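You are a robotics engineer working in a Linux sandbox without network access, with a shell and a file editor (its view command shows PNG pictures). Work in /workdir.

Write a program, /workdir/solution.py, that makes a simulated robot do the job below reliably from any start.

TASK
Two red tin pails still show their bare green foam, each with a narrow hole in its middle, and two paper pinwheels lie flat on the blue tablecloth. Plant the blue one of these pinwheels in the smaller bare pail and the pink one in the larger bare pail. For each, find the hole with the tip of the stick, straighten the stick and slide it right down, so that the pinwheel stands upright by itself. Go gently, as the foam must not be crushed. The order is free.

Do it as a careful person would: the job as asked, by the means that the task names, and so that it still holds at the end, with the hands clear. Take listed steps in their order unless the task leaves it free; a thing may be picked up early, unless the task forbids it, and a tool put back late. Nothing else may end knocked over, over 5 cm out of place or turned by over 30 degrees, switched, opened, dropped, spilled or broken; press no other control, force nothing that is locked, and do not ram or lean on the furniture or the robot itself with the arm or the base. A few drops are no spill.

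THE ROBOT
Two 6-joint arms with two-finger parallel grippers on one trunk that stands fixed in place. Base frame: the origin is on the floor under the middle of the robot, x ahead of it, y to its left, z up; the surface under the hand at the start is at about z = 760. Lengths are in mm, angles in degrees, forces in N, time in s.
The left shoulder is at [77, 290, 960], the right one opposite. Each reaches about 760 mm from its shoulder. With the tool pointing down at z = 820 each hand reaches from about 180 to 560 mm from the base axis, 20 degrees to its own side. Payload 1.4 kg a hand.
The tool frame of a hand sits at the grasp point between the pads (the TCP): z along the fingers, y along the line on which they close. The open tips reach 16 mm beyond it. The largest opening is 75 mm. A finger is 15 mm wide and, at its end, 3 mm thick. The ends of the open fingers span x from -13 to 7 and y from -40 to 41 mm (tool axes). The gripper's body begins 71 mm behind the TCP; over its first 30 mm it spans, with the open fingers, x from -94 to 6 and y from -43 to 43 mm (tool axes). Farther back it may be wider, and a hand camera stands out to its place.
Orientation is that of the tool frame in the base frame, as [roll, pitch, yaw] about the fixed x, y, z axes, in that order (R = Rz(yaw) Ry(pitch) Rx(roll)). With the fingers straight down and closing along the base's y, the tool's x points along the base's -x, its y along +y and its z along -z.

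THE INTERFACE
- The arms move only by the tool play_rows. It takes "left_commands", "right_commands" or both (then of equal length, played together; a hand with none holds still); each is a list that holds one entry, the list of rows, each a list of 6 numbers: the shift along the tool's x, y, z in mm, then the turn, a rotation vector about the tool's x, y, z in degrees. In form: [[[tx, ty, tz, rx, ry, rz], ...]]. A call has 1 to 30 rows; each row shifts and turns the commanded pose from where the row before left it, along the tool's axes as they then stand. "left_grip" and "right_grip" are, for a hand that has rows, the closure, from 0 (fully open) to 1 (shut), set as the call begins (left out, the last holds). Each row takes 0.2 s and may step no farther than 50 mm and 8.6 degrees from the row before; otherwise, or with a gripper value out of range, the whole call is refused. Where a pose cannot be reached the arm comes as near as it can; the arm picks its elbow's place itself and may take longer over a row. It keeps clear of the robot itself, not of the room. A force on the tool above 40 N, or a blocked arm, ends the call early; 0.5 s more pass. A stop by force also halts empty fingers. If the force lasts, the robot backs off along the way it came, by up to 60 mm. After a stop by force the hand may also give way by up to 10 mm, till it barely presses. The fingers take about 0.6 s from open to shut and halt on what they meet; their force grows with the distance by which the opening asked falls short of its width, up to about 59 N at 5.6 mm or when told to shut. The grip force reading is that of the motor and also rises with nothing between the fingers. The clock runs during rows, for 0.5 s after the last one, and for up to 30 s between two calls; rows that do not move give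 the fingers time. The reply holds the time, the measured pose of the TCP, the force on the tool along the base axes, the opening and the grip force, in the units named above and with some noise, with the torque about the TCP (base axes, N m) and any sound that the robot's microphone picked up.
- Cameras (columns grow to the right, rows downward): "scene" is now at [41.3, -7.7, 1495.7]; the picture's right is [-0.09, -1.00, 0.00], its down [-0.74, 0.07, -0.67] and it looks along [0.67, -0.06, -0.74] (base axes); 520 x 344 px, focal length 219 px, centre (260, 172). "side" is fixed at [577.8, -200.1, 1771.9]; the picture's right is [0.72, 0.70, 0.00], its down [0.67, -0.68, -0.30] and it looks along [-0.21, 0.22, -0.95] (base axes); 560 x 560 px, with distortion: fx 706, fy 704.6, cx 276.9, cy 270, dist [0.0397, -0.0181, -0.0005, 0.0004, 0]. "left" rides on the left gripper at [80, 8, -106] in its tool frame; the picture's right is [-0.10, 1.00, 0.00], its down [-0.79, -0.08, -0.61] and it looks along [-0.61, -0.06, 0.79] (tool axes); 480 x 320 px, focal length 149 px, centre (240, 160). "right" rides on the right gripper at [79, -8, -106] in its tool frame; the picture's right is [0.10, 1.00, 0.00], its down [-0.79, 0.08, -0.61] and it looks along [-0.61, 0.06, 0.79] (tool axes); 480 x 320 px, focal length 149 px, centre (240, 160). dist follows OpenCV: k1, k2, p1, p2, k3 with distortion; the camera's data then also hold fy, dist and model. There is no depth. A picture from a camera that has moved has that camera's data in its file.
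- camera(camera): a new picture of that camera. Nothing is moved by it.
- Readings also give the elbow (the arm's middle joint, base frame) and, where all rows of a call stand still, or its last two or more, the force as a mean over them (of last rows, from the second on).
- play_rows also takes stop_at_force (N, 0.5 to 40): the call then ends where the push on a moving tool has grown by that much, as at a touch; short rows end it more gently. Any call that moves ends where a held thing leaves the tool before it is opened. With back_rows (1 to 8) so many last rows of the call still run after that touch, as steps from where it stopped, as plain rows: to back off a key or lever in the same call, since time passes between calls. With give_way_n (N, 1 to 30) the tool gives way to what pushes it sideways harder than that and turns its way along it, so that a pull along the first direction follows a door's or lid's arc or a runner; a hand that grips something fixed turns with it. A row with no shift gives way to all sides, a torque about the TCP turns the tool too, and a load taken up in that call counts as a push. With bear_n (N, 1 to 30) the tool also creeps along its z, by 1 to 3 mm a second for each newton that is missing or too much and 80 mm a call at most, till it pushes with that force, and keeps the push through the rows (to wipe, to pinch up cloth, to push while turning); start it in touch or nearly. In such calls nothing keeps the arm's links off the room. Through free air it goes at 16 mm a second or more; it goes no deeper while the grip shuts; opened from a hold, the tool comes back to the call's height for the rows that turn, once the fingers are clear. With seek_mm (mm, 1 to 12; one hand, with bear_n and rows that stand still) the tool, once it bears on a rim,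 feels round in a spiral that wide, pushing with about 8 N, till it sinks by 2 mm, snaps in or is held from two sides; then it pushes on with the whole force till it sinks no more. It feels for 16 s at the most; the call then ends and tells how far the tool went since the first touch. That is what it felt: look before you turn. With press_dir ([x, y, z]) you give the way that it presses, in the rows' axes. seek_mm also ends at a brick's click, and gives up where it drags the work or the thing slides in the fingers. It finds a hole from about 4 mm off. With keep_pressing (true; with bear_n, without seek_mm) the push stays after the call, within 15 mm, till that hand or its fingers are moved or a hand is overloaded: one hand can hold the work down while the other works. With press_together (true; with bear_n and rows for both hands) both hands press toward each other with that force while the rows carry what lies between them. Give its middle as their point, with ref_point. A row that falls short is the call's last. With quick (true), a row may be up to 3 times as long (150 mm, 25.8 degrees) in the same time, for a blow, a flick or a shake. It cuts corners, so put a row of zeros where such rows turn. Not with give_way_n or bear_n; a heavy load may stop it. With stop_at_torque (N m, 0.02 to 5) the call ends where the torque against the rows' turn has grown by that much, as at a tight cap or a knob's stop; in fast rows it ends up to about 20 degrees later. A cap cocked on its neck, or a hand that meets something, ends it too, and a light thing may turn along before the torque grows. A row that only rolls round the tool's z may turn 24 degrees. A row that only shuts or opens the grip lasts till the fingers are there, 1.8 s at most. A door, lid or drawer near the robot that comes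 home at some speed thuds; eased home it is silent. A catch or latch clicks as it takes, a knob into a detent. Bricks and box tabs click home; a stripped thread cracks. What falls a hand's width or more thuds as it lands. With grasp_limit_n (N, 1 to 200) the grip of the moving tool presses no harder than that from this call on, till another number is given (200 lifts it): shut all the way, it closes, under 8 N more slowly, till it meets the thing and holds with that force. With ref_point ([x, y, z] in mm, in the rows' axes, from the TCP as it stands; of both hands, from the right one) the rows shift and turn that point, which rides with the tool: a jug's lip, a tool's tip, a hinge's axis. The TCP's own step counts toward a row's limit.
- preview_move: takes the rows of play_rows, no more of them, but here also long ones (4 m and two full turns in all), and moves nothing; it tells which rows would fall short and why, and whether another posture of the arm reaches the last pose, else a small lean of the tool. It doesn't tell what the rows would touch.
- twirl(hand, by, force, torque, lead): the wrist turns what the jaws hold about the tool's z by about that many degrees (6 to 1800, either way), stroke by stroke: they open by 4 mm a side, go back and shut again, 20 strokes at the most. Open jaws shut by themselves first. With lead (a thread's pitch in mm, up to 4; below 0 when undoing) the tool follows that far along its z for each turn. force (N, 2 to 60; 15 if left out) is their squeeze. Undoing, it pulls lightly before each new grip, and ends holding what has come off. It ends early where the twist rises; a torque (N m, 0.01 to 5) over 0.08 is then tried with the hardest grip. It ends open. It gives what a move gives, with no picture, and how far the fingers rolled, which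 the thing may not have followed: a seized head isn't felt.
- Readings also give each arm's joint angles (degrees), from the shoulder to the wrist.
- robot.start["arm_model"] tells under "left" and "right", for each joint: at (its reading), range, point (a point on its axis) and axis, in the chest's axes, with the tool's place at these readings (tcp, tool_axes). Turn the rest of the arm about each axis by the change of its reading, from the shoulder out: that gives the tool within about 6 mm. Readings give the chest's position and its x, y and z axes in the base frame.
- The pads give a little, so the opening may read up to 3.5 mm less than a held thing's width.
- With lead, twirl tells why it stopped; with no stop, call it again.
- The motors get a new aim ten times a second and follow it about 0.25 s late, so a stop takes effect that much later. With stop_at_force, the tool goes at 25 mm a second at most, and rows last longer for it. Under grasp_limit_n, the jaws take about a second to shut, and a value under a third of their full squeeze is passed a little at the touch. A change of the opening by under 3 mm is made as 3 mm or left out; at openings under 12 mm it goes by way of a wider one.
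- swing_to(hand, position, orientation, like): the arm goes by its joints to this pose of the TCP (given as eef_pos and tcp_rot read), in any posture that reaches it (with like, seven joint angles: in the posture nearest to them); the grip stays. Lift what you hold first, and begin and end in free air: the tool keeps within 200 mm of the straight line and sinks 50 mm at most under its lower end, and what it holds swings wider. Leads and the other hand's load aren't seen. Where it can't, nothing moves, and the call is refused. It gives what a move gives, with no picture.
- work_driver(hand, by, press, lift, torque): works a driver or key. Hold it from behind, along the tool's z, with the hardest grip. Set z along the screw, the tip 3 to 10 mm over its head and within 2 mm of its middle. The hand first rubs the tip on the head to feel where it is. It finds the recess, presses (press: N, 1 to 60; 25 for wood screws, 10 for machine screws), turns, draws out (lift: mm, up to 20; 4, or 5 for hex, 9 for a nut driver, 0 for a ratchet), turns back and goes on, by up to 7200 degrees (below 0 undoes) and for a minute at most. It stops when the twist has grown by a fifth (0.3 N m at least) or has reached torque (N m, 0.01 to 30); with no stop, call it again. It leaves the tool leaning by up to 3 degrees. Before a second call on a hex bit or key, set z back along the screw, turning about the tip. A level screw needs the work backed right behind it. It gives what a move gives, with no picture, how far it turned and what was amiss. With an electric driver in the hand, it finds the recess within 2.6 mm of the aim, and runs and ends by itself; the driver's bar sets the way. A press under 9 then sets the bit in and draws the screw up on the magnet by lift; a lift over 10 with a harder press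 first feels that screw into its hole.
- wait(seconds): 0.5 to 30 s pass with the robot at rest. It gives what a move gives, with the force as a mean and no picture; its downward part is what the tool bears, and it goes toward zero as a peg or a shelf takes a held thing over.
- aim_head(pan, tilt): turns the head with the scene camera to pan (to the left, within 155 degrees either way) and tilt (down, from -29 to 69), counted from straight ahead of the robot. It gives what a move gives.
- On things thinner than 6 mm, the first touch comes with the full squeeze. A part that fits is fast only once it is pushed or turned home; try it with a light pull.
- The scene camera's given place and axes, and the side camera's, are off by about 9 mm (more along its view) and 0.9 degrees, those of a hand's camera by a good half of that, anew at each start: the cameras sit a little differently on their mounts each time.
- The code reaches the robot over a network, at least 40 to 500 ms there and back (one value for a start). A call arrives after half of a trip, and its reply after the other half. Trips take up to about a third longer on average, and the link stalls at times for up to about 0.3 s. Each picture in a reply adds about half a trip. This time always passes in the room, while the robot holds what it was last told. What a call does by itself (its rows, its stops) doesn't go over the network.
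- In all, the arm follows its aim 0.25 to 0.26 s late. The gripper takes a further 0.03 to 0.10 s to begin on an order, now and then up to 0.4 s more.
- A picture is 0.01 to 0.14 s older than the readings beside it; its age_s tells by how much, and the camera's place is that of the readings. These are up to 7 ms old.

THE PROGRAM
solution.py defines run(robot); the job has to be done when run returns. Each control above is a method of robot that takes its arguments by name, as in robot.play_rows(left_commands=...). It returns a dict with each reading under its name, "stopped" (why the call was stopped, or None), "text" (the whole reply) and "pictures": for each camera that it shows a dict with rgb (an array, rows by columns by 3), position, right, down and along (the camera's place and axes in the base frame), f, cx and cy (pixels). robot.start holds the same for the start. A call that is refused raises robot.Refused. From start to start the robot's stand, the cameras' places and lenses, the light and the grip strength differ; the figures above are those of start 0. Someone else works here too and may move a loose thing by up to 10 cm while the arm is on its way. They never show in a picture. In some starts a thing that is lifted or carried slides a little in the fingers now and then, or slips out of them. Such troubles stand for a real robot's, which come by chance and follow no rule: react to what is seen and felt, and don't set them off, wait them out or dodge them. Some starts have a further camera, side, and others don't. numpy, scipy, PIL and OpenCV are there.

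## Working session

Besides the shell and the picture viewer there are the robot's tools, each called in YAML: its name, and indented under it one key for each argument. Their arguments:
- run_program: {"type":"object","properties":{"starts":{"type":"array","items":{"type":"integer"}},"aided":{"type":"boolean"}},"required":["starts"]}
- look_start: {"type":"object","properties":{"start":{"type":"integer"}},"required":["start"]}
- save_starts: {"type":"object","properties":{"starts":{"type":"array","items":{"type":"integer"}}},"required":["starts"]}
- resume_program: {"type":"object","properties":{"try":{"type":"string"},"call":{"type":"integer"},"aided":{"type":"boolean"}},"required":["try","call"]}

Start 0 reads:
clock: 0.0
left_eef_pos: [305.2, 135.8, 1014.8]
left_tcp_rot: [179.9, 0.3, 179.8]
left_force: [-0.5, -0.8, 0.4]
left_moment: [0.01, 0.04, -0.03]
left_opening: 75.0
left_gripper_force: 0.1
left_joint angles: [29.7, 13.6, 0.0, 81.3, 84.8, 90.3, 29.5]
left_elbow: [131.0, 259.0, 1216.9]
right_eef_pos: [289.4, -163.9, 1014.6]
right_tcp_rot: [179.5, 0.0, -179.9]
right_force: [-0.7, -0.6, -0.5]
right_moment: [-0.03, 0.02, 0.03]
right_opening: 75.0
right_gripper_force: 0.1
right_joint angles: [26.3, 7.6, 0.0, 88.6, 83.6, 89.6, 26.1]
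right_elbow: [109.0, -276.1, 1221.9]
chest position: [-0.2, -0.1, 960.0]
chest axes: [[1.0, -0.0002, 0.0], [0.0002, 1.0, 0.0], [0.0, 0.0, 1.0]]
head pan, tilt: [-5.1, 47.8]
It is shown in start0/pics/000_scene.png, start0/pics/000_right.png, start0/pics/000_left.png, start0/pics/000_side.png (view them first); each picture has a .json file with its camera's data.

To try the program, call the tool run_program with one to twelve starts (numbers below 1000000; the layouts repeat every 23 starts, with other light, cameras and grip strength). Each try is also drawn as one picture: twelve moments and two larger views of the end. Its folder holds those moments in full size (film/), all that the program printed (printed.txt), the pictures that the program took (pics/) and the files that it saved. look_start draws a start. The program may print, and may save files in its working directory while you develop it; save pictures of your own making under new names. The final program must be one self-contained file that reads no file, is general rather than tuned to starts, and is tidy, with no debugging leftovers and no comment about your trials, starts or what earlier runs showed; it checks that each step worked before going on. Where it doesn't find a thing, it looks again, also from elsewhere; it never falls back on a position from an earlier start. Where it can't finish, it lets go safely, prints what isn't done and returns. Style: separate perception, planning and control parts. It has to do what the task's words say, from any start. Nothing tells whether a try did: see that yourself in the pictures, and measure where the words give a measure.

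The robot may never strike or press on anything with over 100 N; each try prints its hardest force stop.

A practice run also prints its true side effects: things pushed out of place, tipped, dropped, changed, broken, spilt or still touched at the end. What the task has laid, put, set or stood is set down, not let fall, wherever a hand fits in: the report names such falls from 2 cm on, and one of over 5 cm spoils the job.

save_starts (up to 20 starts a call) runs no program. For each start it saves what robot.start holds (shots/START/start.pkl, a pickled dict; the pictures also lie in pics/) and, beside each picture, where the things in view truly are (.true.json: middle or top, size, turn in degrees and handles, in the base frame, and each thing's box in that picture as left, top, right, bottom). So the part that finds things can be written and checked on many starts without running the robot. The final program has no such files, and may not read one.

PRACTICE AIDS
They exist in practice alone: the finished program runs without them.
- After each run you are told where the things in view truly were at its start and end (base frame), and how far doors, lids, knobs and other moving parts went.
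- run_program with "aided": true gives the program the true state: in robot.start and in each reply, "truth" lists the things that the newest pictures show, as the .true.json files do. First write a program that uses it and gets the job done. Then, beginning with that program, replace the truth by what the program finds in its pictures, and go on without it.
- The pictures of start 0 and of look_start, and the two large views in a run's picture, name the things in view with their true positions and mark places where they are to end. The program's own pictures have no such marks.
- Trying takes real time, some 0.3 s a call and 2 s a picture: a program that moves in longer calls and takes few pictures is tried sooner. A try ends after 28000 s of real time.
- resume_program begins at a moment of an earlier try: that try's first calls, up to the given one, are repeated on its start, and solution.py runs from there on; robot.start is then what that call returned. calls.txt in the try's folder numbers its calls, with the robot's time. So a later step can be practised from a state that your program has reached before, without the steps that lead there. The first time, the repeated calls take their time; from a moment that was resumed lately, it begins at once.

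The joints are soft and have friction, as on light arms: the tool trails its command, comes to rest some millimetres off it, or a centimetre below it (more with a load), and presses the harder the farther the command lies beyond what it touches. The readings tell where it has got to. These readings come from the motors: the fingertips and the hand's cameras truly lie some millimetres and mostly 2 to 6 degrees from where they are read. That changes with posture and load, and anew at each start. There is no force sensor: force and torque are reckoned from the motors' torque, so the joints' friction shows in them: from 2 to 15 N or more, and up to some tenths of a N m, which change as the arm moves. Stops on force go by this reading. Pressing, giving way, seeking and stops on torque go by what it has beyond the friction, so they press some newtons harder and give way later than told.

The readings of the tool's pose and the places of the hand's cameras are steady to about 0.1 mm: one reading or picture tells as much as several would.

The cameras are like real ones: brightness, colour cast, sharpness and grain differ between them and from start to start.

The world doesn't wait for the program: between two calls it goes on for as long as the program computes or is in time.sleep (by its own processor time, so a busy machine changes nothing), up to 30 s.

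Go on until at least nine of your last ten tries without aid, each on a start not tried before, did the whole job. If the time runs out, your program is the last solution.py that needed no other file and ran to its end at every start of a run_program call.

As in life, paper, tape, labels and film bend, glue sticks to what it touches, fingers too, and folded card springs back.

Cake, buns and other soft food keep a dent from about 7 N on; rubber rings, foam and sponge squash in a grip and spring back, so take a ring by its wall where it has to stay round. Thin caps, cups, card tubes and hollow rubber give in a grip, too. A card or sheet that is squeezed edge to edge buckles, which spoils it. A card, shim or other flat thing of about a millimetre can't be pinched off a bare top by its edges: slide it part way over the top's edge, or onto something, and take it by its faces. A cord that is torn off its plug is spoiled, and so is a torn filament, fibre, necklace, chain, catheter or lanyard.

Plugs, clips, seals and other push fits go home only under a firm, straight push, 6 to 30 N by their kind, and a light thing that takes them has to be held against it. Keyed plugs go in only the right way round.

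```bash
cd /workdir; ls -laR . | head -50; for f in start0/pics/*.json; do echo $f; cat $f; echo; done; nproc; free -g; python3 -V; pip list 2>/dev/null
```

```text
.:
total 16
drwxr-xr-x  4 agent agent 4096 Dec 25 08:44 .
drwxr-xr-x 22 root  root  4096 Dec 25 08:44 ..
drwxr-xr-x  2 agent agent 4096 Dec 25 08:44 pics
drwxr-xr-x  3 agent agent 4096 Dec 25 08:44 start0

./pics:
total 8
drwxr-xr-x 2 agent agent 4096 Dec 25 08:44 .
drwxr-xr-x 4 agent agent 4096 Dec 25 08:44 ..

./start0:
total 12
drwxr-xr-x 3 agent agent 4096 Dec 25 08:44 .
drwxr-xr-x 4 agent agent 4096 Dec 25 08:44 ..
drwxr-xr-x 2 agent agent 4096 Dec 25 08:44 pics

./start0/pics:
total 1256
drwxr-xr-x 2 agent agent   4096 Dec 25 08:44 .
drwxr-xr-x 3 agent agent   4096 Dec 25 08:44 ..
-rw-r--r-- 1 agent agent    195 Jan  1  1970 000_left.json
-rw-r--r-- 1 agent agent 237977 Jan  1  1970 000_left.png
-rw-r--r-- 1 agent agent    196 Jan  1  1970 000_right.json
-rw-r--r-- 1 agent agent 270856 Jan  1  1970 000_right.png
-rw-r--r-- 1 agent agent    195 Jan  1  1970 000_scene.json
-rw-r--r-- 1 agent agent 295210 Jan  1  1970 000_scene.png
-rw-r--r-- 1 agent agent    275 Jan  1  1970 000_side.json
-rw-r--r-- 1 agent agent 442551 Jan  1  1970 000_side.png
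start0/pics/000_left.json
{"position": [224.8, 144.4, 1121.5], "right": [0.1005, 0.9949, 0.0026], "down": [0.7833, -0.0806, 0.6164], "along": [0.6135, -0.06, -0.7874], "f": 148.8, "cx": 240.0, "cy": 160.0, "age_s": 0.016}
start0/pics/000_right.json
{"position": [210.1, -172.1, 1120.6], "right": [-0.1007, 0.9949, 0.0088], "down": [0.7874, 0.0743, 0.6119], "along": [0.6081, 0.0685, -0.7909], "f": 148.8, "cx": 240.0, "cy": 160.0, "age_s": 0.02}
start0/pics/000_scene.json
{"position": [41.3, -7.7, 1495.7], "right": [-0.0883, -0.9961, 0.0], "down": [-0.7377, 0.0654, -0.6719], "along": [0.6693, -0.0593, -0.7406], "f": 218.7, "cx": 260.0, "cy": 172.0, "age_s": 0.037}
start0/pics/000_side.json
{"position": [577.8, -200.1, 1771.9], "right": [0.7163, 0.6978, 0.0], "down": [0.6655, -0.6831, -0.3008], "along": [-0.2099, 0.2155, -0.9537], "f": 706.0, "cx": 276.9, "cy": 270.0, "fy": 704.6, "dist": [0.0397, -0.0181, -0.0005, 0.0004, 0], "model": "radial", "age_s": 0.022}
2
               total        used        free      shared  buff/cache   available
Mem:               3           0           3           0           0           3
Swap:              0           0           0
Python 3.13.15
```

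View /workdir/start0/pics/000_scene.png

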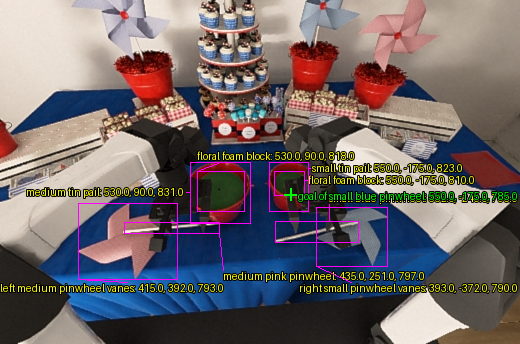

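View /workdir/start0/pics/000_right.png

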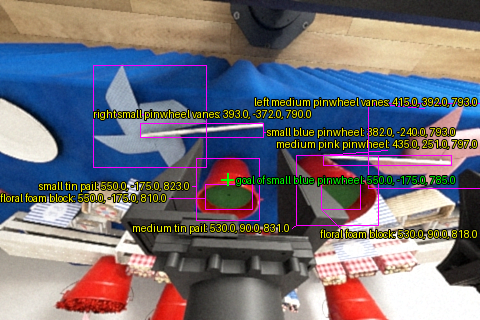

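View /workdir/start0/pics/000_left.png

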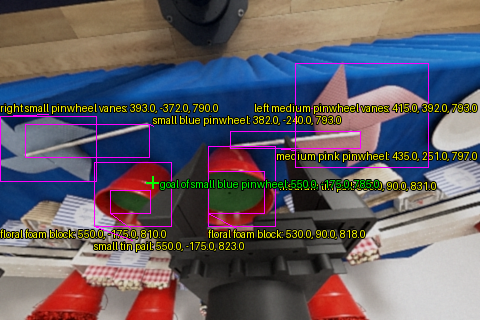

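View /workdir/start0/pics/000_side.png

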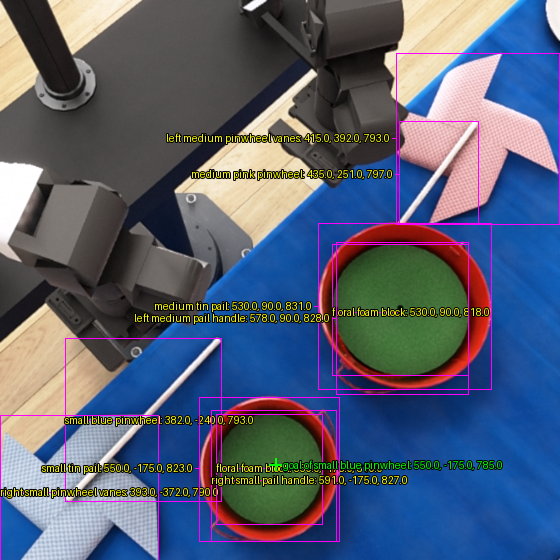

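save_starts:
  starts: [0,1,2,3,4,5,6,7,8,9,10,11]

```text
shots/0: start.pkl, pics/000_scene.true.json, pics/000_right.true.json, pics/000_left.true.json, pics/000_side.true.json
shots/1: start.pkl, pics/000_scene.true.json, pics/000_right.true.json, pics/000_left.true.json, pics/000_side.true.json
shots/2: start.pkl, pics/000_scene.true.json, pics/000_right.true.json, pics/000_left.true.json, pics/000_side.true.json
shots/3: start.pkl, pics/000_scene.true.json, pics/000_right.true.json, pics/000_left.true.json, pics/000_side.true.json
shots/4: start.pkl, pics/000_scene.true.json, pics/000_right.true.json, pics/000_left.true.json, pics/000_side.true.json
shots/5: start.pkl, pics/000_scene.true.json, pics/000_right.true.json, pics/000_left.true.json, pics/000_side.true.json
shots/6: start.pkl, pics/000_scene.true.json, pics/000_right.true.json, pics/000_left.true.json, pics/000_side.true.json
shots/7: start.pkl, pics/000_scene.true.json, pics/000_right.true.json, pics/000_left.true.json, pics/000_side.true.json
shots/8: start.pkl, pics/000_scene.true.json, pics/000_right.true.json, pics/000_left.true.json, pics/000_side.true.json
shots/9: start.pkl, pics/000_scene.true.json, pics/000_right.true.json, pics/000_left.true.json, pics/000_side.true.json
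shots/10: start.pkl, pics/000_scene.true.json, pics/000_right.true.json, pics/000_left.true.json, pics/000_side.true.json
shots/11: start.pkl, pics/000_scene.true.json, pics/000_right.true.json, pics/000_left.true.json, pics/000_side.true.json
```

```bash
cd /workdir; ls shots/0 shots/0/pics; cat shots/0/pics/000_scene.true.json; echo; python3 -c "
import pickle
d=pickle.load(open('shots/0/start.pkl','rb'))
for k,v in d.items():
    if k=='pictures':
        for c,p in v.items(): print(c,{a:(b if a!='rgb' else b.shape) for a,b in p.items()})
    else: print(k,repr(v))
import numpy, scipy, cv2, PIL
print(numpy.__version__, scipy.__version__, cv2.__version__, PIL.__version__)
"; python3 -c "import matplotlib" ; python3 -c "import mujoco"
```

```text
shots/0:
pics
start.pkl

shots/0/pics:
000_left.json
000_left.png
000_left.true.json
000_right.json
000_right.png
000_right.true.json
000_scene.json
000_scene.png
000_scene.true.json
000_side.json
000_side.png
000_side.true.json
{"time_s": 0.0, "things": [{"name": "small blue pinwheel", "centre": [382.0, -240.0, 793.0], "size": [8.0, 8.0, 290.0], "yaw": 5.0, "tilt": 80, "foot_top_z": [764.0, 823.0], "box": [275, 221, 358, 242]}, {"name": "small right foam hole", "top": [550.0, -175.0, 785.0], "size": [9.0, 9.0], "yaw": -90.0}, {"name": "medium pink pinwheel", "centre": [435.0, 251.0, 797.0], "size": [8.0, 8.0, 310.0], "yaw": -172.0, "tilt": 80, "foot_top_z": [766.0, 828.0], "box": [124, 222, 219, 233]}, {"name": "floral foam block", "centre": [530.0, 90.0, 818.0], "size": [179.0, 179.0, 107.0], "yaw": -88.0, "tilt": 0, "foot_top_z": [765.0, 872.0], "box": [197, 171, 244, 211]}, {"name": "medium tin pail", "centre": [530.0, 90.0, 831.0], "size": [218.0, 214.0, 143.0], "yaw": -90.0, "tilt": 0, "foot_top_z": [760.0, 903.0], "box":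 [190, 162, 250, 223]}, {"name": "right small pinwheel vanes", "centre": [393.0, -372.0, 790.0], "moves": "turns", "axis": [0.02, -0.18, -0.98], "pivot": [393.0, -369.0, 805.0], "now": 7.3, "shut_open": [0.0, 360.0], "box": [316, 207, 387, 266]}, {"name": "floral foam block", "centre": [550.0, -175.0, 810.0], "size": [132.0, 132.0, 90.0], "yaw": -90.0, "tilt": 0, "foot_top_z": [765.0, 855.0], "box": [274, 171, 304, 195]}, {"name": "small tin pail", "centre": [550.0, -175.0, 823.0], "size": [170.0, 162.0, 126.0], "yaw": -90.0, "tilt": 0, "foot_top_z": [760.0, 885.0], "box": [269, 162, 308, 211]}, {"name": "left medium pail handle", "centre": [578.0, 90.0, 828.0], "handles": [[612.0, 90.0, 791.0]], "moves": "turns", "axis": [0.0, -1.0, 0.0], "pivot": [530.0, 90.0, 882.0], "now": -0.0, "shut_open": [0.0, 276.0]}, {"name": "left medium pinwheel vanes", "centre": [415.0, 392.0, 793.0], "moves": "turns", "axis": [-0.06, 0.17, -0.98], "pivot": [416.0, 390.0, 810.0], "now": 9.2, "shut_open": [0.0, 360.0], "box": [78, 203, 177, 279]}, {"name": "right small pail handle", "centre": [591.0, -175.0, 827.0], "handles": [[621.0, -175.0, 799.0]], "moves": "turns", "axis": [0.0, -1.0, 0.0], "pivot": [550.0, -175.0, 865.0], "now": -0.0, "shut_open": [0.0, 266.0]}]}
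stopped None
text 'clock: 0.0\nleft_eef_pos: [305.2, 135.8, 1014.8]\nleft_tcp_rot: [179.9, 0.3, 179.8]\nleft_force: [-0.5, -0.8, 0.4]\nleft_moment: [0.01, 0.04, -0.03]\nleft_opening: 75.0\nleft_gripper_force: 0.1\nleft_joint angles: [29.7, 13.6, 0.0, 81.3, 84.8, 90.3, 29.5]\nleft_elbow: [131.0, 259.0, 1216.9]\nright_eef_pos: [289.4, -163.9, 1014.6]\nright_tcp_rot: [179.5, 0.0, -179.9]\nright_force: [-0.7, -0.6, -0.5]\nright_moment: [-0.03, 0.02, 0.03]\nright_opening: 75.0\nright_gripper_force: 0.1\nright_joint angles: [26.3, 7.6, 0.0, 88.6, 83.6, 89.6, 26.1]\nright_elbow: [109.0, -276.1, 1221.9]\nchest position: [-0.2, -0.1, 960.0]\nchest axes: [[1.0, -0.0002, 0.0], [0.0002, 1.0, 0.0], [0.0, 0.0, 1.0]]\nhead pan, tilt: [-5.1, 47.8]'
clock 0.0
left_eef_pos [305.2, 135.8, 1014.8]
left_tcp_rot [179.9, 0.3, 179.8]
left_force [-0.5, -0.8, 0.4]
left_moment [0.01, 0.04, -0.03]
left_opening 75.0
left_gripper_force 0.1
left_joint angles [29.7, 13.6, 0.0, 81.3, 84.8, 90.3, 29.5]
left_elbow [131.0, 259.0, 1216.9]
right_eef_pos [289.4, -163.9, 1014.6]
right_tcp_rot [179.5, 0.0, -179.9]
right_force [-0.7, -0.6, -0.5]
right_moment [-0.03, 0.02, 0.03]
right_opening 75.0
right_gripper_force 0.1
right_joint angles [26.3, 7.6, 0.0, 88.6, 83.6, 89.6, 26.1]
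right_elbow [109.0, -276.1, 1221.9]
chest position [-0.2, -0.1, 960.0]
chest axes [[1.0, -0.0002, 0.0], [0.0002, 1.0, 0.0], [0.0, 0.0, 1.0]]
head pan, tilt [-5.1, 47.8]
scene {'position': array([  41.3,   -7.7, 1495.7]), 'right': array([-0.0883, -0.9961,  0.    ]), 'down': array([-0.7377,  0.0654, -0.6719]), 'along': array([ 0.6693, -0.0593, -0.7406]), 'f': 218.7, 'cx': 260.0, 'cy': 172.0, 'age_s': 0.037, 'rgb': (344, 520, 3)}
right {'position': array([ 210.1, -172.1, 1120.6]), 'right': array([-0.1007,  0.9949,  0.0088]), 'down': array([0.7874, 0.0743, 0.6119]), 'along': array([ 0.6081,  0.0685, -0.7909]), 'f': 148.8, 'cx': 240.0, 'cy': 160.0, 'age_s': 0.02, 'rgb': (320, 480, 3)}
left {'position': array([ 224.8,  144.4, 1121.5]), 'right': array([0.1005, 0.9949, 0.0026]), 'down': array([ 0.7833, -0.0806,  0.6164]), 'along': array([ 0.6135, -0.06  , -0.7874]), 'f': 148.8, 'cx': 240.0, 'cy': 160.0, 'age_s': 0.016, 'rgb': (320, 480, 3)}
side {'position': array([ 577.8, -200.1, 1771.9]), 'right': array([0.7163, 0.6978, 0.    ]), 'down': array([ 0.6655, -0.6831, -0.3008]), 'along': array([-0.2099,  0.2155, -0.9537]), 'f': 706.0, 'cx': 276.9, 'cy': 270.0, 'fy': 704.6, 'dist': array([ 0.0397, -0.0181, -0.0005,  0.0004,  0.    ]), 'model': 'radial', 'age_s': 0.022, 'rgb': (560, 560, 3)}
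arm_model {'left': {'at': [29.71, 13.63, 0.0, 81.28, 84.84, 90.26, 29.49], 'range': [[-148.0, 173.0], [-88.0, 118.0], [0.0, 0.0], [2.0, 175.0], [-88.0, 88.0], [2.0, 178.0], [-118.0, 118.0]], 'point': [[60.0, 300.0, -40.9], [77.4, 290.1, 0.0], [77.4, 290.1, 0.0], [131.4, 259.2, 256.6], [347.9, 135.7, 295.4], [382.5, 116.0, 221.6], [348.4, 135.7, 186.1]], 'axis': [[0.0, 0.0, -1.0], [0.4956, 0.8686, 0.0], [0.0, 0.0, 0.0], [0.4956, 0.8686, 0.0], [0.4956, 0.8686, 0.0], [0.8686, -0.4956, 0.0044], [-0.0061, -0.0017, 1.0]], 'slides': [False, False, False, False, False, False, False], 'tcp': [305.2, 136.0, 54.8], 'tool_axes': [[-1.0, 0.0039, -0.006], [0.0038, 1.0, 0.0018], [0.0061, 0.0017, -1.0]]}, 'right': {'at': [26.26, 7.57, 0.0, 88.62, 83.62, 89.57, 26.11], 'range': [[-148.0, 173.0], [-88.0, 118.0], [0.0, 0.0], [2.0, 175.0], [-88.0, 88.0], [2.0, 178.0], [-118.0, 118.0]], 'point': [[60.0, -300.0, -40.9], [77.9, -291.1, 0.0], [77.9, -291.1, 0.0], [109.1, -275.7, 261.7], [333.4, -165.1, 294.9], [369.0, -147.6, 221.0], [333.6, -164.7, 185.6]], 'axis': [[0.0, 0.0, 1.0], [-0.4424, 0.8968, 0.0], [0.0, 0.0, 0.0], [-0.4424, 0.8968, 0.0], [-0.4424, 0.8968, 0.0], [-0.8968, -0.4424, -0.0033], [-0.0004, 0.0083, -1.0]], 'slides': [False, False, False, False, False, False, False], 'tcp': [289.5, -163.8, 54.6], 'tool_axes': [[-1.0, -0.0026, 0.0004], [-0.0026, 1.0, 0.0083], [-0.0004, 0.0083, -1.0]]}}
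2.3.5 1.16.1 4.12.0 12.3.0Traceback (most recent call last):
  File "<string>", line 1, in <module>
    import matplotlib
ModuleNotFoundError: No module named 'matplotlib'
```

save_starts:
  starts: [12,13,14,15,16,17,18,19,20,21,22]

```text
shots/12: start.pkl, pics/000_scene.true.json, pics/000_right.true.json, pics/000_left.true.json, pics/000_side.true.json
shots/13: start.pkl, pics/000_scene.true.json, pics/000_right.true.json, pics/000_left.true.json, pics/000_side.true.json
shots/14: start.pkl, pics/000_scene.true.json, pics/000_right.true.json, pics/000_left.true.json, pics/000_side.true.json
shots/15: start.pkl, pics/000_scene.true.json, pics/000_right.true.json, pics/000_left.true.json, pics/000_side.true.json
shots/16: start.pkl, pics/000_scene.true.json, pics/000_right.true.json, pics/000_left.true.json, pics/000_side.true.json
shots/17: start.pkl, pics/000_scene.true.json, pics/000_right.true.json, pics/000_left.true.json, pics/000_side.true.json
shots/18: start.pkl, pics/000_scene.true.json, pics/000_right.true.json, pics/000_left.true.json, pics/000_side.true.json
shots/19: start.pkl, pics/000_scene.true.json, pics/000_right.true.json, pics/000_left.true.json, pics/000_side.true.json
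shots/20: start.pkl, pics/000_scene.true.json, pics/000_right.true.json, pics/000_left.true.json, pics/000_side.true.json
shots/21: start.pkl, pics/000_scene.true.json, pics/000_right.true.json, pics/000_left.true.json, pics/000_side.true.json
shots/22: start.pkl, pics/000_scene.true.json, pics/000_right.true.json, pics/000_left.true.json, pics/000_side.true.json
```

```bash
cd /workdir; mkdir -p dev; cat > dev/summ.py <<'E'
import pickle, json, glob, os
for s in range(23):
    d=pickle.load(open(f'shots/{s}/start.pkl','rb'))
    th={}
    for f in glob.glob(f'shots/{s}/pics/*.true.json'):
        for t in json.load(open(f))['things']:
            th[t['name']+str(t.get('centre',t.get('top')))]=t
    print('==',s,list(d['pictures']),d['left_eef_pos'],d['right_eef_pos'],d['head pan, tilt'],d['chest position'],d['pictures']['scene']['position'], [p['f'] for p in d['pictures'].values()])
    for k,t in sorted(th.items()):
        print('   ',t['name'],{a:b for a,b in t.items() if a not in('name','box','moves','shut_open','handles')})
E
python3 dev/summ.py | head -120
```

```text
== 0 ['scene', 'right', 'left', 'side'] [305.2, 135.8, 1014.8] [289.4, -163.9, 1014.6] [-5.1, 47.8] [-0.2, -0.1, 960.0] [  41.3   -7.7 1495.7] [218.7, 148.8, 148.8, 706.0]
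    floral foam block {'centre': [530.0, 90.0, 818.0], 'size': [179.0, 179.0, 107.0], 'yaw': -88.0, 'tilt': 0, 'foot_top_z': [765.0, 872.0]}
    floral foam block {'centre': [550.0, -175.0, 810.0], 'size': [132.0, 132.0, 90.0], 'yaw': -90.0, 'tilt': 0, 'foot_top_z': [765.0, 855.0]}
    left medium pail handle {'centre': [578.0, 90.0, 828.0], 'axis': [0.0, -1.0, 0.0], 'pivot': [530.0, 90.0, 882.0], 'now': -0.0}
    left medium pinwheel vanes {'centre': [415.0, 392.0, 793.0], 'axis': [-0.06, 0.17, -0.98], 'pivot': [416.0, 390.0, 810.0], 'now': 9.2}
    medium pink pinwheel {'centre': [435.0, 251.0, 797.0], 'size': [8.0, 8.0, 310.0], 'yaw': -172.0, 'tilt': 80, 'foot_top_z': [766.0, 828.0]}
    medium tin pail {'centre': [530.0, 90.0, 831.0], 'size': [218.0, 214.0, 143.0], 'yaw': -90.0, 'tilt': 0, 'foot_top_z': [760.0, 903.0]}
    right small pail handle {'centre': [591.0, -175.0, 827.0], 'axis': [0.0, -1.0, 0.0], 'pivot': [550.0, -175.0, 865.0], 'now': -0.0}
    right small pinwheel vanes {'centre': [393.0, -372.0, 790.0], 'axis': [0.02, -0.18, -0.98], 'pivot': [393.0, -369.0, 805.0], 'now': 7.3}
    small blue pinwheel {'centre': [382.0, -240.0, 793.0], 'size': [8.0, 8.0, 290.0], 'yaw': 5.0, 'tilt': 80, 'foot_top_z': [764.0, 823.0]}
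    small right foam hole {'top': [550.0, -175.0, 785.0], 'size': [9.0, 9.0], 'yaw': -90.0}
    small tin pail {'centre': [550.0, -175.0, 823.0], 'size': [170.0, 162.0, 126.0], 'yaw': -90.0, 'tilt': 0, 'foot_top_z': [760.0, 885.0]}
== 1 ['scene', 'right', 'left', 'side'] [299.5, 148.5, 1014.4] [258.3, -471.3, 1013.1] [4.3, 65.3] [-0.1, 0.1, 960.0] [  19.5    4.9 1472. ] [207.8, 148.8, 148.8, 566.2]
    floral foam block {'centre': [630.0, 90.0, 818.0], 'size': [179.0, 179.0, 107.0], 'yaw': -88.0, 'tilt': 0, 'foot_top_z': [765.0, 872.0]}
    left medium pail handle {'centre': [678.0, 90.0, 828.0], 'axis': [0.0, -1.0, 0.0], 'pivot': [630.0, 90.0, 882.0], 'now': -0.0}
    left medium pinwheel vanes {'centre': [515.0, 392.0, 793.0], 'axis': [-0.06, 0.17, -0.98], 'pivot': [516.0, 389.0, 810.0], 'now': 9.2}
    medium left foam hole {'top': [630.0, 90.0, 785.0], 'size': [9.0, 9.0], 'yaw': -88.0}
    medium pink pinwheel {'centre': [535.0, 251.0, 797.0], 'size': [8.0, 8.0, 310.0], 'yaw': -172.0, 'tilt': 80, 'foot_top_z': [766.0, 828.0]}
    medium tin pail {'centre': [630.0, 90.0, 831.0], 'size': [218.0, 214.0, 143.0], 'yaw': -90.0, 'tilt': 0, 'foot_top_z': [760.0, 903.0]}
    right small pinwheel vanes {'centre': [493.0, -372.0, 790.0], 'axis': [0.02, -0.18, -0.98], 'pivot': [493.0, -369.0, 805.0], 'now': 7.3}
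    small blue pinwheel {'centre': [482.0, -240.0, 793.0], 'size': [8.0, 8.0, 290.0], 'yaw': 5.0, 'tilt': 80, 'foot_top_z': [764.0, 823.0]}
== 2 ['scene', 'right', 'left', 'side'] [297.4, 149.7, 1014.9] [257.4, -471.4, 1012.9] [8.7, 59.8] [-0.1, -0.0, 959.9] [  26.4   11.1 1478.7] [214.1, 148.8, 148.8, 520.4]
    floral foam block {'centre': [580.0, 90.0, 818.0], 'size': [179.0, 179.0, 107.0], 'yaw': -88.0, 'tilt': 0, 'foot_top_z': [765.0, 872.0]}
    left medium pail handle {'centre': [628.0, 90.0, 828.0], 'axis': [0.0, -1.0, 0.0], 'pivot': [580.0, 90.0, 882.0], 'now': -0.0}
    left medium pinwheel vanes {'centre': [465.0, 392.0, 793.0], 'axis': [-0.06, 0.17, -0.98], 'pivot': [466.0, 390.0, 810.0], 'now': 9.2}
    medium pink pinwheel {'centre': [485.0, 251.0, 797.0], 'size': [8.0, 8.0, 310.0], 'yaw': -172.0, 'tilt': 80, 'foot_top_z': [766.0, 828.0]}
    medium tin pail {'centre': [580.0, 90.0, 831.0], 'size': [218.0, 214.0, 143.0], 'yaw': -90.0, 'tilt': 0, 'foot_top_z': [760.0, 903.0]}
    right small pinwheel vanes {'centre': [443.0, -372.0, 790.0], 'axis': [0.02, -0.18, -0.98], 'pivot': [443.0, -369.0, 805.0], 'now': 7.3}
    side plate {'centre': [480.0, -740.0, 770.0], 'size': [200.0, 197.0, 20.0], 'yaw': -90.0, 'tilt': 0, 'foot_top_z': [760.0, 780.0]}
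    small blue pinwheel {'centre': [432.0, -240.0, 793.0], 'size': [8.0, 8.0, 290.0], 'yaw': 5.0, 'tilt': 80, 'foot_top_z': [764.0, 823.0]}
== 3 ['scene', 'right', 'left', 'side'] [256.9, 90.5, 1014.7] [253.3, -102.6, 1014.1] [-12.2, 57.6] [-0.1, 0.1, 960.0] [  28.5  -16.1 1481.7] [206.8, 148.8, 148.8, 577.0]
    floral foam block {'centre': [530.0, 90.0, 818.0], 'size': [179.0, 179.0, 107.0], 'yaw': -88.0, 'tilt': 0, 'foot_top_z': [765.0, 872.0]}
    floral foam block {'centre': [550.0, -175.0, 810.0], 'size': [132.0, 132.0, 90.0], 'yaw': -90.0, 'tilt': 0, 'foot_top_z': [765.0, 855.0]}
    left medium pail handle {'centre': [578.0, 90.0, 828.0], 'axis': [0.0, -1.0, 0.0], 'pivot': [530.0, 90.0, 882.0], 'now': -0.0}
    left medium pinwheel vanes {'centre': [415.0, 392.0, 793.0], 'axis': [-0.06, 0.17, -0.98], 'pivot': [416.0, 390.0, 810.0], 'now': 9.2}
    medium pink pinwheel {'centre': [435.0, 251.0, 797.0], 'size': [8.0, 8.0, 310.0], 'yaw': -172.0, 'tilt': 80, 'foot_top_z': [766.0, 828.0]}
    medium tin pail {'centre': [530.0, 90.0, 831.0], 'size': [218.0, 214.0, 143.0], 'yaw': -90.0, 'tilt': 0, 'foot_top_z': [760.0, 903.0]}
    right small pail handle {'centre': [591.0, -175.0, 827.0], 'axis': [0.0, -1.0, 0.0], 'pivot': [550.0, -175.0, 865.0], 'now': -0.0}
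    right small pinwheel vanes {'centre': [393.0, -372.0, 790.0], 'axis': [0.02, -0.18, -0.98], 'pivot': [393.0, -369.0, 805.0], 'now': 7.3}
    small blue pinwheel {'centre': [382.0, -240.0, 793.0], 'size': [8.0, 8.0, 290.0], 'yaw': 5.0, 'tilt': 80, 'foot_top_z': [764.0, 823.0]}
    small tin pail {'centre': [550.0, -175.0, 823.0], 'size': [170.0, 162.0, 126.0], 'yaw': -90.0, 'tilt': 0, 'foot_top_z': [760.0, 885.0]}
== 4 ['scene', 'right', 'left', 'side'] [254.5, 101.1, 1014.2] [258.5, -470.1, 1014.2] [-2.8, 42.5] [-0.0, -0.1, 960.1] [  50.9   -4.6 1500.1] [206.8, 148.8, 148.8, 770.9]
    floral foam block {'centre': [630.0, 90.0, 818.0], 'size': [179.0, 179.0, 107.0], 'yaw': -88.0, 'tilt': 0, 'foot_top_z': [765.0, 872.0]}
    left medium pinwheel vanes {'centre': [515.0, 392.0, 793.0], 'axis': [-0.06, 0.17, -0.98], 'pivot': [516.0, 389.0, 810.0], 'now': 9.2}
    medium pink pinwheel {'centre': [535.0, 251.0, 797.0], 'size': [8.0, 8.0, 310.0], 'yaw': -172.0, 'tilt': 80, 'foot_top_z': [766.0, 828.0]}
    medium tin pail {'centre': [630.0, 90.0, 831.0], 'size': [218.0, 214.0, 143.0], 'yaw': -90.0, 'tilt': 0, 'foot_top_z': [760.0, 903.0]}
    right small pinwheel vanes {'centre': [493.0, -372.0, 790.0], 'axis': [0.02, -0.18, -0.98], 'pivot': [493.0, -369.0, 805.0], 'now': 7.3}
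    small blue pinwheel {'centre': [482.0, -240.0, 793.0], 'size': [8.0, 8.0, 290.0], 'yaw': 5.0, 'tilt': 80, 'foot_top_z': [764.0, 823.0]}
== 5 ['scene', 'right', 'left', 'side'] [299.4, 144.4, 1015.0] [255.4, -467.1, 1010.8] [-5.8, 59.5] [-0.0, 0.1, 960.1] [  27.4   -7.4 1479.2] [262.4, 148.8, 148.8, 636.2]
    floral foam block {'centre': [580.0, 90.0, 818.0], 'size': [179.0, 179.0, 107.0], 'yaw': -88.0, 'tilt': 0, 'foot_top_z': [765.0, 872.0]}
    left medium pail handle {'centre': [628.0, 90.0, 828.0], 'axis': [0.0, -1.0, 0.0], 'pivot': [580.0, 90.0, 882.0], 'now': -0.0}
    left medium pinwheel vanes {'centre': [465.0, 392.0, 793.0], 'axis': [-0.06, 0.17, -0.98], 'pivot': [466.0, 390.0, 810.0], 'now': 9.2}
    medium pink pinwheel {'centre': [485.0, 251.0, 797.0], 'size': [8.0, 8.0, 310.0], 'yaw': -172.0, 'tilt': 80, 'foot_top_z': [766.0, 828.0]}
    medium tin pail {'centre': [580.0, 90.0, 831.0], 'size': [218.0, 214.0, 143.0], 'yaw': -90.0, 'tilt': 0, 'foot_top_z': [760.0, 903.0]}
    right small pinwheel vanes {'centre': [443.0, -372.0, 790.0], 'axis': [0.02, -0.18, -0.98], 'pivot': [443.0, -369.0, 805.0], 'now': 7.3}
    side plate {'centre': [480.0, -740.0, 770.0], 'size': [200.0, 197.0, 20.0], 'yaw': -90.0, 'tilt': 0, 'foot_top_z': [760.0, 780.0]}
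    small blue pinwheel {'centre': [432.0, -240.0, 793.0], 'size': [8.0, 8.0, 290.0], 'yaw': 5.0, 'tilt': 80, 'foot_top_z': [764.0, 823.0]}
== 6 ['scene', 'right', 'left', 'side'] [301.4, 140.0, 1015.0] [254.2, -468.4, 1012.2] [6.9, 62.4] [-0.1, 0.0, 960.0] [  23.2    8.4 1475.4] [259.1, 148.8, 148.8, 735.5]
    floral foam block {'centre': [530.0, 90.0, 818.0], 'size': [179.0, 179.0, 107.0], 'yaw': -88.0, 'tilt': 0, 'foot_top_z': [765.0, 872.0]}
    floral foam block {'centre': [550.0, -175.0, 810.0], 'size': [132.0, 132.0, 90.0], 'yaw': -90.0, 'tilt': 0, 'foot_top_z': [765.0, 855.0]}
    left medium pail handle {'centre': [578.0, 90.0, 828.0], 'axis': [0.0, -1.0, 0.0], 'pivot': [530.0, 90.0, 882.0], 'now': -0.0}
    left medium pinwheel vanes {'centre': [415.0, 392.0, 793.0], 'axis': [-0.06, 0.17, -0.98], 'pivot': [416.0, 390.0, 810.0], 'now': 9.2}
    medium left foam hole {'top': [530.0, 90.0, 785.0], 'size': [9.0, 9.0], 'yaw': -88.0}
    medium pink pinwheel {'centre': [435.0, 251.0, 797.0], 'size': [8.0, 8.0, 310.0], 'yaw': -172.0, 'tilt': 80, 'foot_top_z': [766.0, 828.0]}
    medium tin pail {'centre': [530.0, 90.0, 831.0], 'size': [218.0, 214.0, 143.0], 'yaw': -90.0, 'tilt': 0, 'foot_top_z': [760.0, 903.0]}
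    right small pinwheel vanes {'centre': [393.0, -372.0, 790.0], 'axis': [0.02, -0.18, -0.98], 'pivot': [393.0, -369.0, 805.0], 'now': 7.3}
    side plate {'centre': [430.0, -740.0, 770.0], 'size': [200.0, 197.0, 20.0], 'yaw': -90.0, 'tilt': 0, 'foot_top_z': [760.0, 780.0]}
    small blue pinwheel {'centre': [382.0, -240.0, 793.0], 'size': [8.0, 8.0, 290.0], 'yaw': 5.0, 'tilt': 80, 'foot_top_z': [764.0, 823.0]}
== 7 ['scene', 'right', 'left', 'side'] [256.3, 92.9, 1014.8] [258.3, -471.1, 1013.3] [7.4, 58.2] [0.1, 0.1, 959.9] [  28.8    9.7 1480.8] [208.6, 148.8, 148.8, 611.1]
    floral foam block {'centre': [630.0, 90.0, 818.0], 'size': [179.0, 179.0, 107.0], 'yaw': -88.0, 'tilt': 0, 'foot_top_z': [765.0, 872.0]}
    medium pink pinwheel {'centre': [535.0, 251.0, 797.0], 'size': [8.0, 8.0, 310.0], 'yaw': -172.0, 'tilt': 80, 'foot_top_z': [766.0, 828.0]}
    medium tin pail {'centre': [630.0, 90.0, 831.0], 'size': [218.0, 214.0, 143.0], 'yaw': -90.0, 'tilt': 0, 'foot_top_z': [760.0, 903.0]}
    right small pinwheel vanes {'centre': [493.0, -372.0, 790.0], 'axis': [0.02, -0.18, -0.98], 'pivot': [493.0, -369.0, 805.0], 'now': 7.3}
    small blue pinwheel {'centre': [482.0, -240.0, 793.0], 'size': [8.0, 8.0, 290.0], 'yaw': 5.0, 'tilt': 80, 'foot_top_z': [764.0, 823.0]}
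== 8 ['scene', 'right', 'left', 'side'] [253.2, 100.3, 1014.6] [255.1, -468.2, 1011.4] [8.2, 65.6] [-0.0, -0.1, 960.1] [  19.1    9.4 1470.7] [250.5, 148.8, 148.8, 612.2]
    floral foam block {'centre': [580.0, 90.0, 818.0], 'size': [179.0, 179.0, 107.0], 'yaw': -88.0, 'tilt': 0, 'foot_top_z': [765.0, 872.0]}
    left medium pail handle {'centre': [628.0, 90.0, 828.0], 'axis': [0.0, -1.0, 0.0], 'pivot': [580.0, 90.0, 882.0], 'now': -0.0}
    left medium pinwheel vanes {'centre': [465.0, 392.0, 793.0], 'axis': [-0.06, 0.17, -0.98], 'pivot': [466.0, 390.0, 810.0], 'now': 9.2}
    medium pink pinwheel {'centre': [485.0, 251.0, 797.0], 'size': [8.0, 8.0, 310.0], 'yaw': -172.0, 'tilt': 80, 'foot_top_z': [766.0, 828.0]}
    medium tin pail {'centre': [580.0, 90.0, 831.0], 'size': [218.0, 214.0, 143.0], 'yaw': -90.0, 'tilt': 0, 'foot_top_z': [760.0, 903.0]}
    right small pinwheel vanes {'centre': [443.0, -372.0, 790.0], 'axis': [0.02, -0.18, -0.98], 'pivot': [443.0, -369.0, 805.0], 'now': 7.3}
    side plate {'centre': [480.0, -740.0, 770.0], 'size': [200.0, 197.0, 20.0], 'yaw': -90.0, 'tilt': 0, 'foot_top_z': [760.0, 780.0]}
    small blue pinwheel {'centre': [432.0, -240.0, 793.0], 'size': [8.0, 8.0, 290.0], 'yaw': 5.0, 'tilt': 80, 'foot_top_z': [764.0, 823.0]}
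== 9 ['scene', 'right', 'left', 'side'] [263.0, 76.3, 1015.1] [286.7, -170.4, 1013.9] [8.6, 60.2] [0.0, 0.0, 960.0] [  25.9   10.8 1478.2] [199.1, 148.8, 148.8, 574.1]
    floral foam block {'centre': [530.0, 90.0, 818.0], 'size': [179.0, 179.0, 107.0], 'yaw': -88.0, 'tilt': 0, 'foot_top_z': [765.0, 872.0]}
    floral foam block {'centre': [550.0, -175.0, 810.0], 'size': [132.0, 132.0, 90.0], 'yaw': -90.0, 'tilt': 0, 'foot_top_z': [765.0, 855.0]}
    left medium pail handle {'centre': [578.0, 90.0, 828.0], 'axis': [0.0, -1.0, 0.0], 'pivot': [530.0, 90.0, 882.0], 'now': -0.0}
    left medium pinwheel vanes {'centre': [415.0, 392.0, 793.0], 'axis': [-0.06, 0.17, -0.98], 'pivot': [416.0, 390.0, 810.0], 'now': 9.2}
    medium left foam hole {'top': [530.0, 90.0, 785.0], 'size': [9.0, 9.0], 'yaw': -88.0}
    medium pink pinwheel {'centre': [435.0, 251.0, 797.0], 'size': [8.0, 8.0, 310.0], 'yaw': -172.0, 'tilt': 80, 'foot_top_z': [766.0, 828.0]}
    medium tin pail {'centre': [530.0, 90.0, 831.0], 'size': [218.0, 214.0, 143.0], 'yaw': -90.0, 'tilt': 0, 'foot_top_z': [760.0, 903.0]}
    right small pail handle {'centre': [591.0, -175.0, 827.0], 'axis': [0.0, -1.0, 0.0], 'pivot': [550.0, -175.0, 865.0], 'now': -0.0}
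    right small pinwheel vanes {'centre': [393.0, -372.0, 790.0], 'axis': [0.02, -0.18, -0.98], 'pivot': [393.0, -369.0, 805.0], 'now': 7.3}
    small blue pinwheel {'centre': [382.0, -240.0, 793.0], 'size': [8.0, 8.0, 290.0], 'yaw': 5.0, 'tilt': 80, 'foot_top_z': [764.0, 823.0]}
    small tin pail {'centre': [550.0, -175.0, 823.0], 'size': [170.0, 162.0, 126.0], 'yaw': -90.0, 'tilt': 0, 'foot_top_z': [760.0, 885.0]}
== 10 ['scene', 'right', 'left', 'side'] [254.5, 94.4, 1014.7] [258.0, -470.9, 1013.5] [12.0, 42.9] [0.1, -0.0, 959.9] [  44.3   19.2 1503.3] [214.1, 148.8, 148.8, 770.9]
    floral foam block {'centre': [630.0, 90.0, 818.0], 'size': [179.0, 179.0, 107.0], 'yaw': -88.0, 'tilt': 0, 'foot_top_z': [765.0, 872.0]}
    medium left foam hole {'top': [630.0, 90.0, 785.0], 'size': [9.0, 9.0], 'yaw': -88.0}
    medium pink pinwheel {'centre': [535.0, 251.0, 797.0], 'size': [8.0, 8.0, 310.0], 'yaw': -172.0, 'tilt': 80, 'foot_top_z': [766.0, 828.0]}
    medium tin pail {'centre': [630.0, 90.0, 831.0], 'size': [218.0, 214.0, 143.0], 'yaw': -90.0, 'tilt': 0, 'foot_top_z': [760.0, 903.0]}
    right small pinwheel vanes {'centre': [493.0, -372.0, 790.0], 'axis': [0.02, -0.18, -0.98], 'pivot': [493.0, -369.0, 805.0], 'now': 7.3}
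    small blue pinwheel {'centre': [482.0, -240.0, 793.0], 'size': [8.0, 8.0, 290.0], 'yaw': 5.0, 'tilt': 80, 'foot_top_z': [764.0, 823.0]}
== 11 ['scene', 'right', 'left', 'side'] [297.6, 149.2, 1015.0] [257.8, -470.6, 1013.7] [-2.6, 46.5] [0.0, -0.2, 959.9] [  42.8   -4.  1497.6] [235.7, 148.8, 148.8, 664.5]
    floral foam block {'centre': [580.0, 90.0, 818.0], 'size': [179.0, 179.0, 107.0], 'yaw': -88.0, 'tilt': 0, 'foot_top_z': [765.0, 872.0]}
    left medium pail handle {'centre': [628.0, 90.0, 828.0], 'axis': [0.0, -1.0, 0.0], 'pivot': [580.0, 90.0, 882.0], 'now': -0.0}
    left medium pinwheel vanes {'centre': [465.0, 392.0, 793.0], 'axis': [-0.06, 0.17, -0.98], 'pivot': [466.0, 390.0, 810.0], 'now': 9.2}
    medium pink pinwheel {'centre': [485.0, 251.0, 797.0], 'size': [8.0, 8.0, 310.0], 'yaw': -172.0, 'tilt': 80, 'foot_top_z': [766.0, 828.0]}
    medium tin pail {'centre': [580.0, 90.0, 831.0], 'size': [218.0, 214.0, 143.0], 'yaw': -90.0, 'tilt': 0, 'foot_top_z': [760.0, 903.0]}
    right small pinwheel vanes {'centre': [443.0, -372.0, 790.0], 'axis': [0.02, -0.18, -0.98], 'pivot': [443.0, -369.0, 805.0], 'now': 7.3}
    side plate {'centre': [480.0, -740.0, 770.0], 'size': [200.0, 197.0, 20.0], 'yaw': -90.0, 'tilt': 0, 'foot_top_z': [760.0, 780.0]}
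    small blue pinwheel {'centre': [432.0, -240.0, 793.0], 'size': [8.0, 8.0, 290.0], 'yaw': 5.0, 'tilt': 80, 'foot_top_z': [764.0, 823.0]}
== 12 ['scene', 'right', 'left', 'side'] [263.8, 73.2, 1014.8] [288.6, -166.8, 1015.0] [-7.9, 43.3] [-0.0, 0.1, 960.1] [  45.   -12.6 1502.7] [199.4, 148.8, 148.8, 770.9]
    floral foam block {'centre': [580.0, 90.0, 818.0], 'size': [179.0, 179.0, 107.0], 'yaw': -88.0, 'tilt': 0, 'foot_top_z': [765.0, 872.0]}
    floral foam block {'centre': [600.0, -175.0, 810.0], 'size': [132.0, 132.0, 90.0], 'yaw': -90.0, 'tilt': 0, 'foot_top_z': [765.0, 855.0]}
    left medium pail handle {'centre': [628.0, 90.0, 828.0], 'axis': [0.0, -1.0, 0.0], 'pivot': [580.0, 90.0, 882.0], 'now': -0.0}
    left medium pinwheel vanes {'centre': [465.0, 392.0, 793.0], 'axis': [-0.06, 0.17, -0.98], 'pivot': [466.0, 390.0, 810.0], 'now': 9.2}
    medium pink pinwheel {'centre': [485.0, 251.0, 797.0], 'size': [8.0, 8.0, 310.0], 'yaw': -172.0, 'tilt': 80, 'foot_top_z': [766.0, 828.0]}
    medium tin pail {'centre': [580.0, 90.0, 831.0], 'size': [218.0, 214.0, 143.0], 'yaw': -90.0, 'tilt': 0, 'foot_top_z': [760.0, 903.0]}
    right small pail handle {'centre': [641.0, -175.0, 827.0], 'axis': [0.0, -1.0, 0.0], 'pivot': [600.0, -175.0, 865.0], 'now': -0.0}
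    right small pinwheel vanes {'centre': [443.0, -372.0, 790.0], 'axis': [0.02, -0.18, -0.98], 'pivot': [443.0, -369.0, 805.0], 'now': 7.3}
```

```bash
cd /workdir; cat > dev/mont.py <<'E'
import pickle, numpy as np, cv2
from PIL import Image
ims=[]
for s in range(12):
    d=pickle.load(open(f'shots/{s}/start.pkl','rb'))
    im=d['pictures']['scene']['rgb'].copy()
    cv2.putText(im,str(s),(5,20),0,0.7,(255,255,0),2)
    ims.append(im)
rows=[np.hstack(ims[i:i+3]) for i in range(0,12,3)]
Image.fromarray(np.vstack(rows)).save('dev/m.png')
E
python3 dev/mont.py
```

```text
(no output)
```

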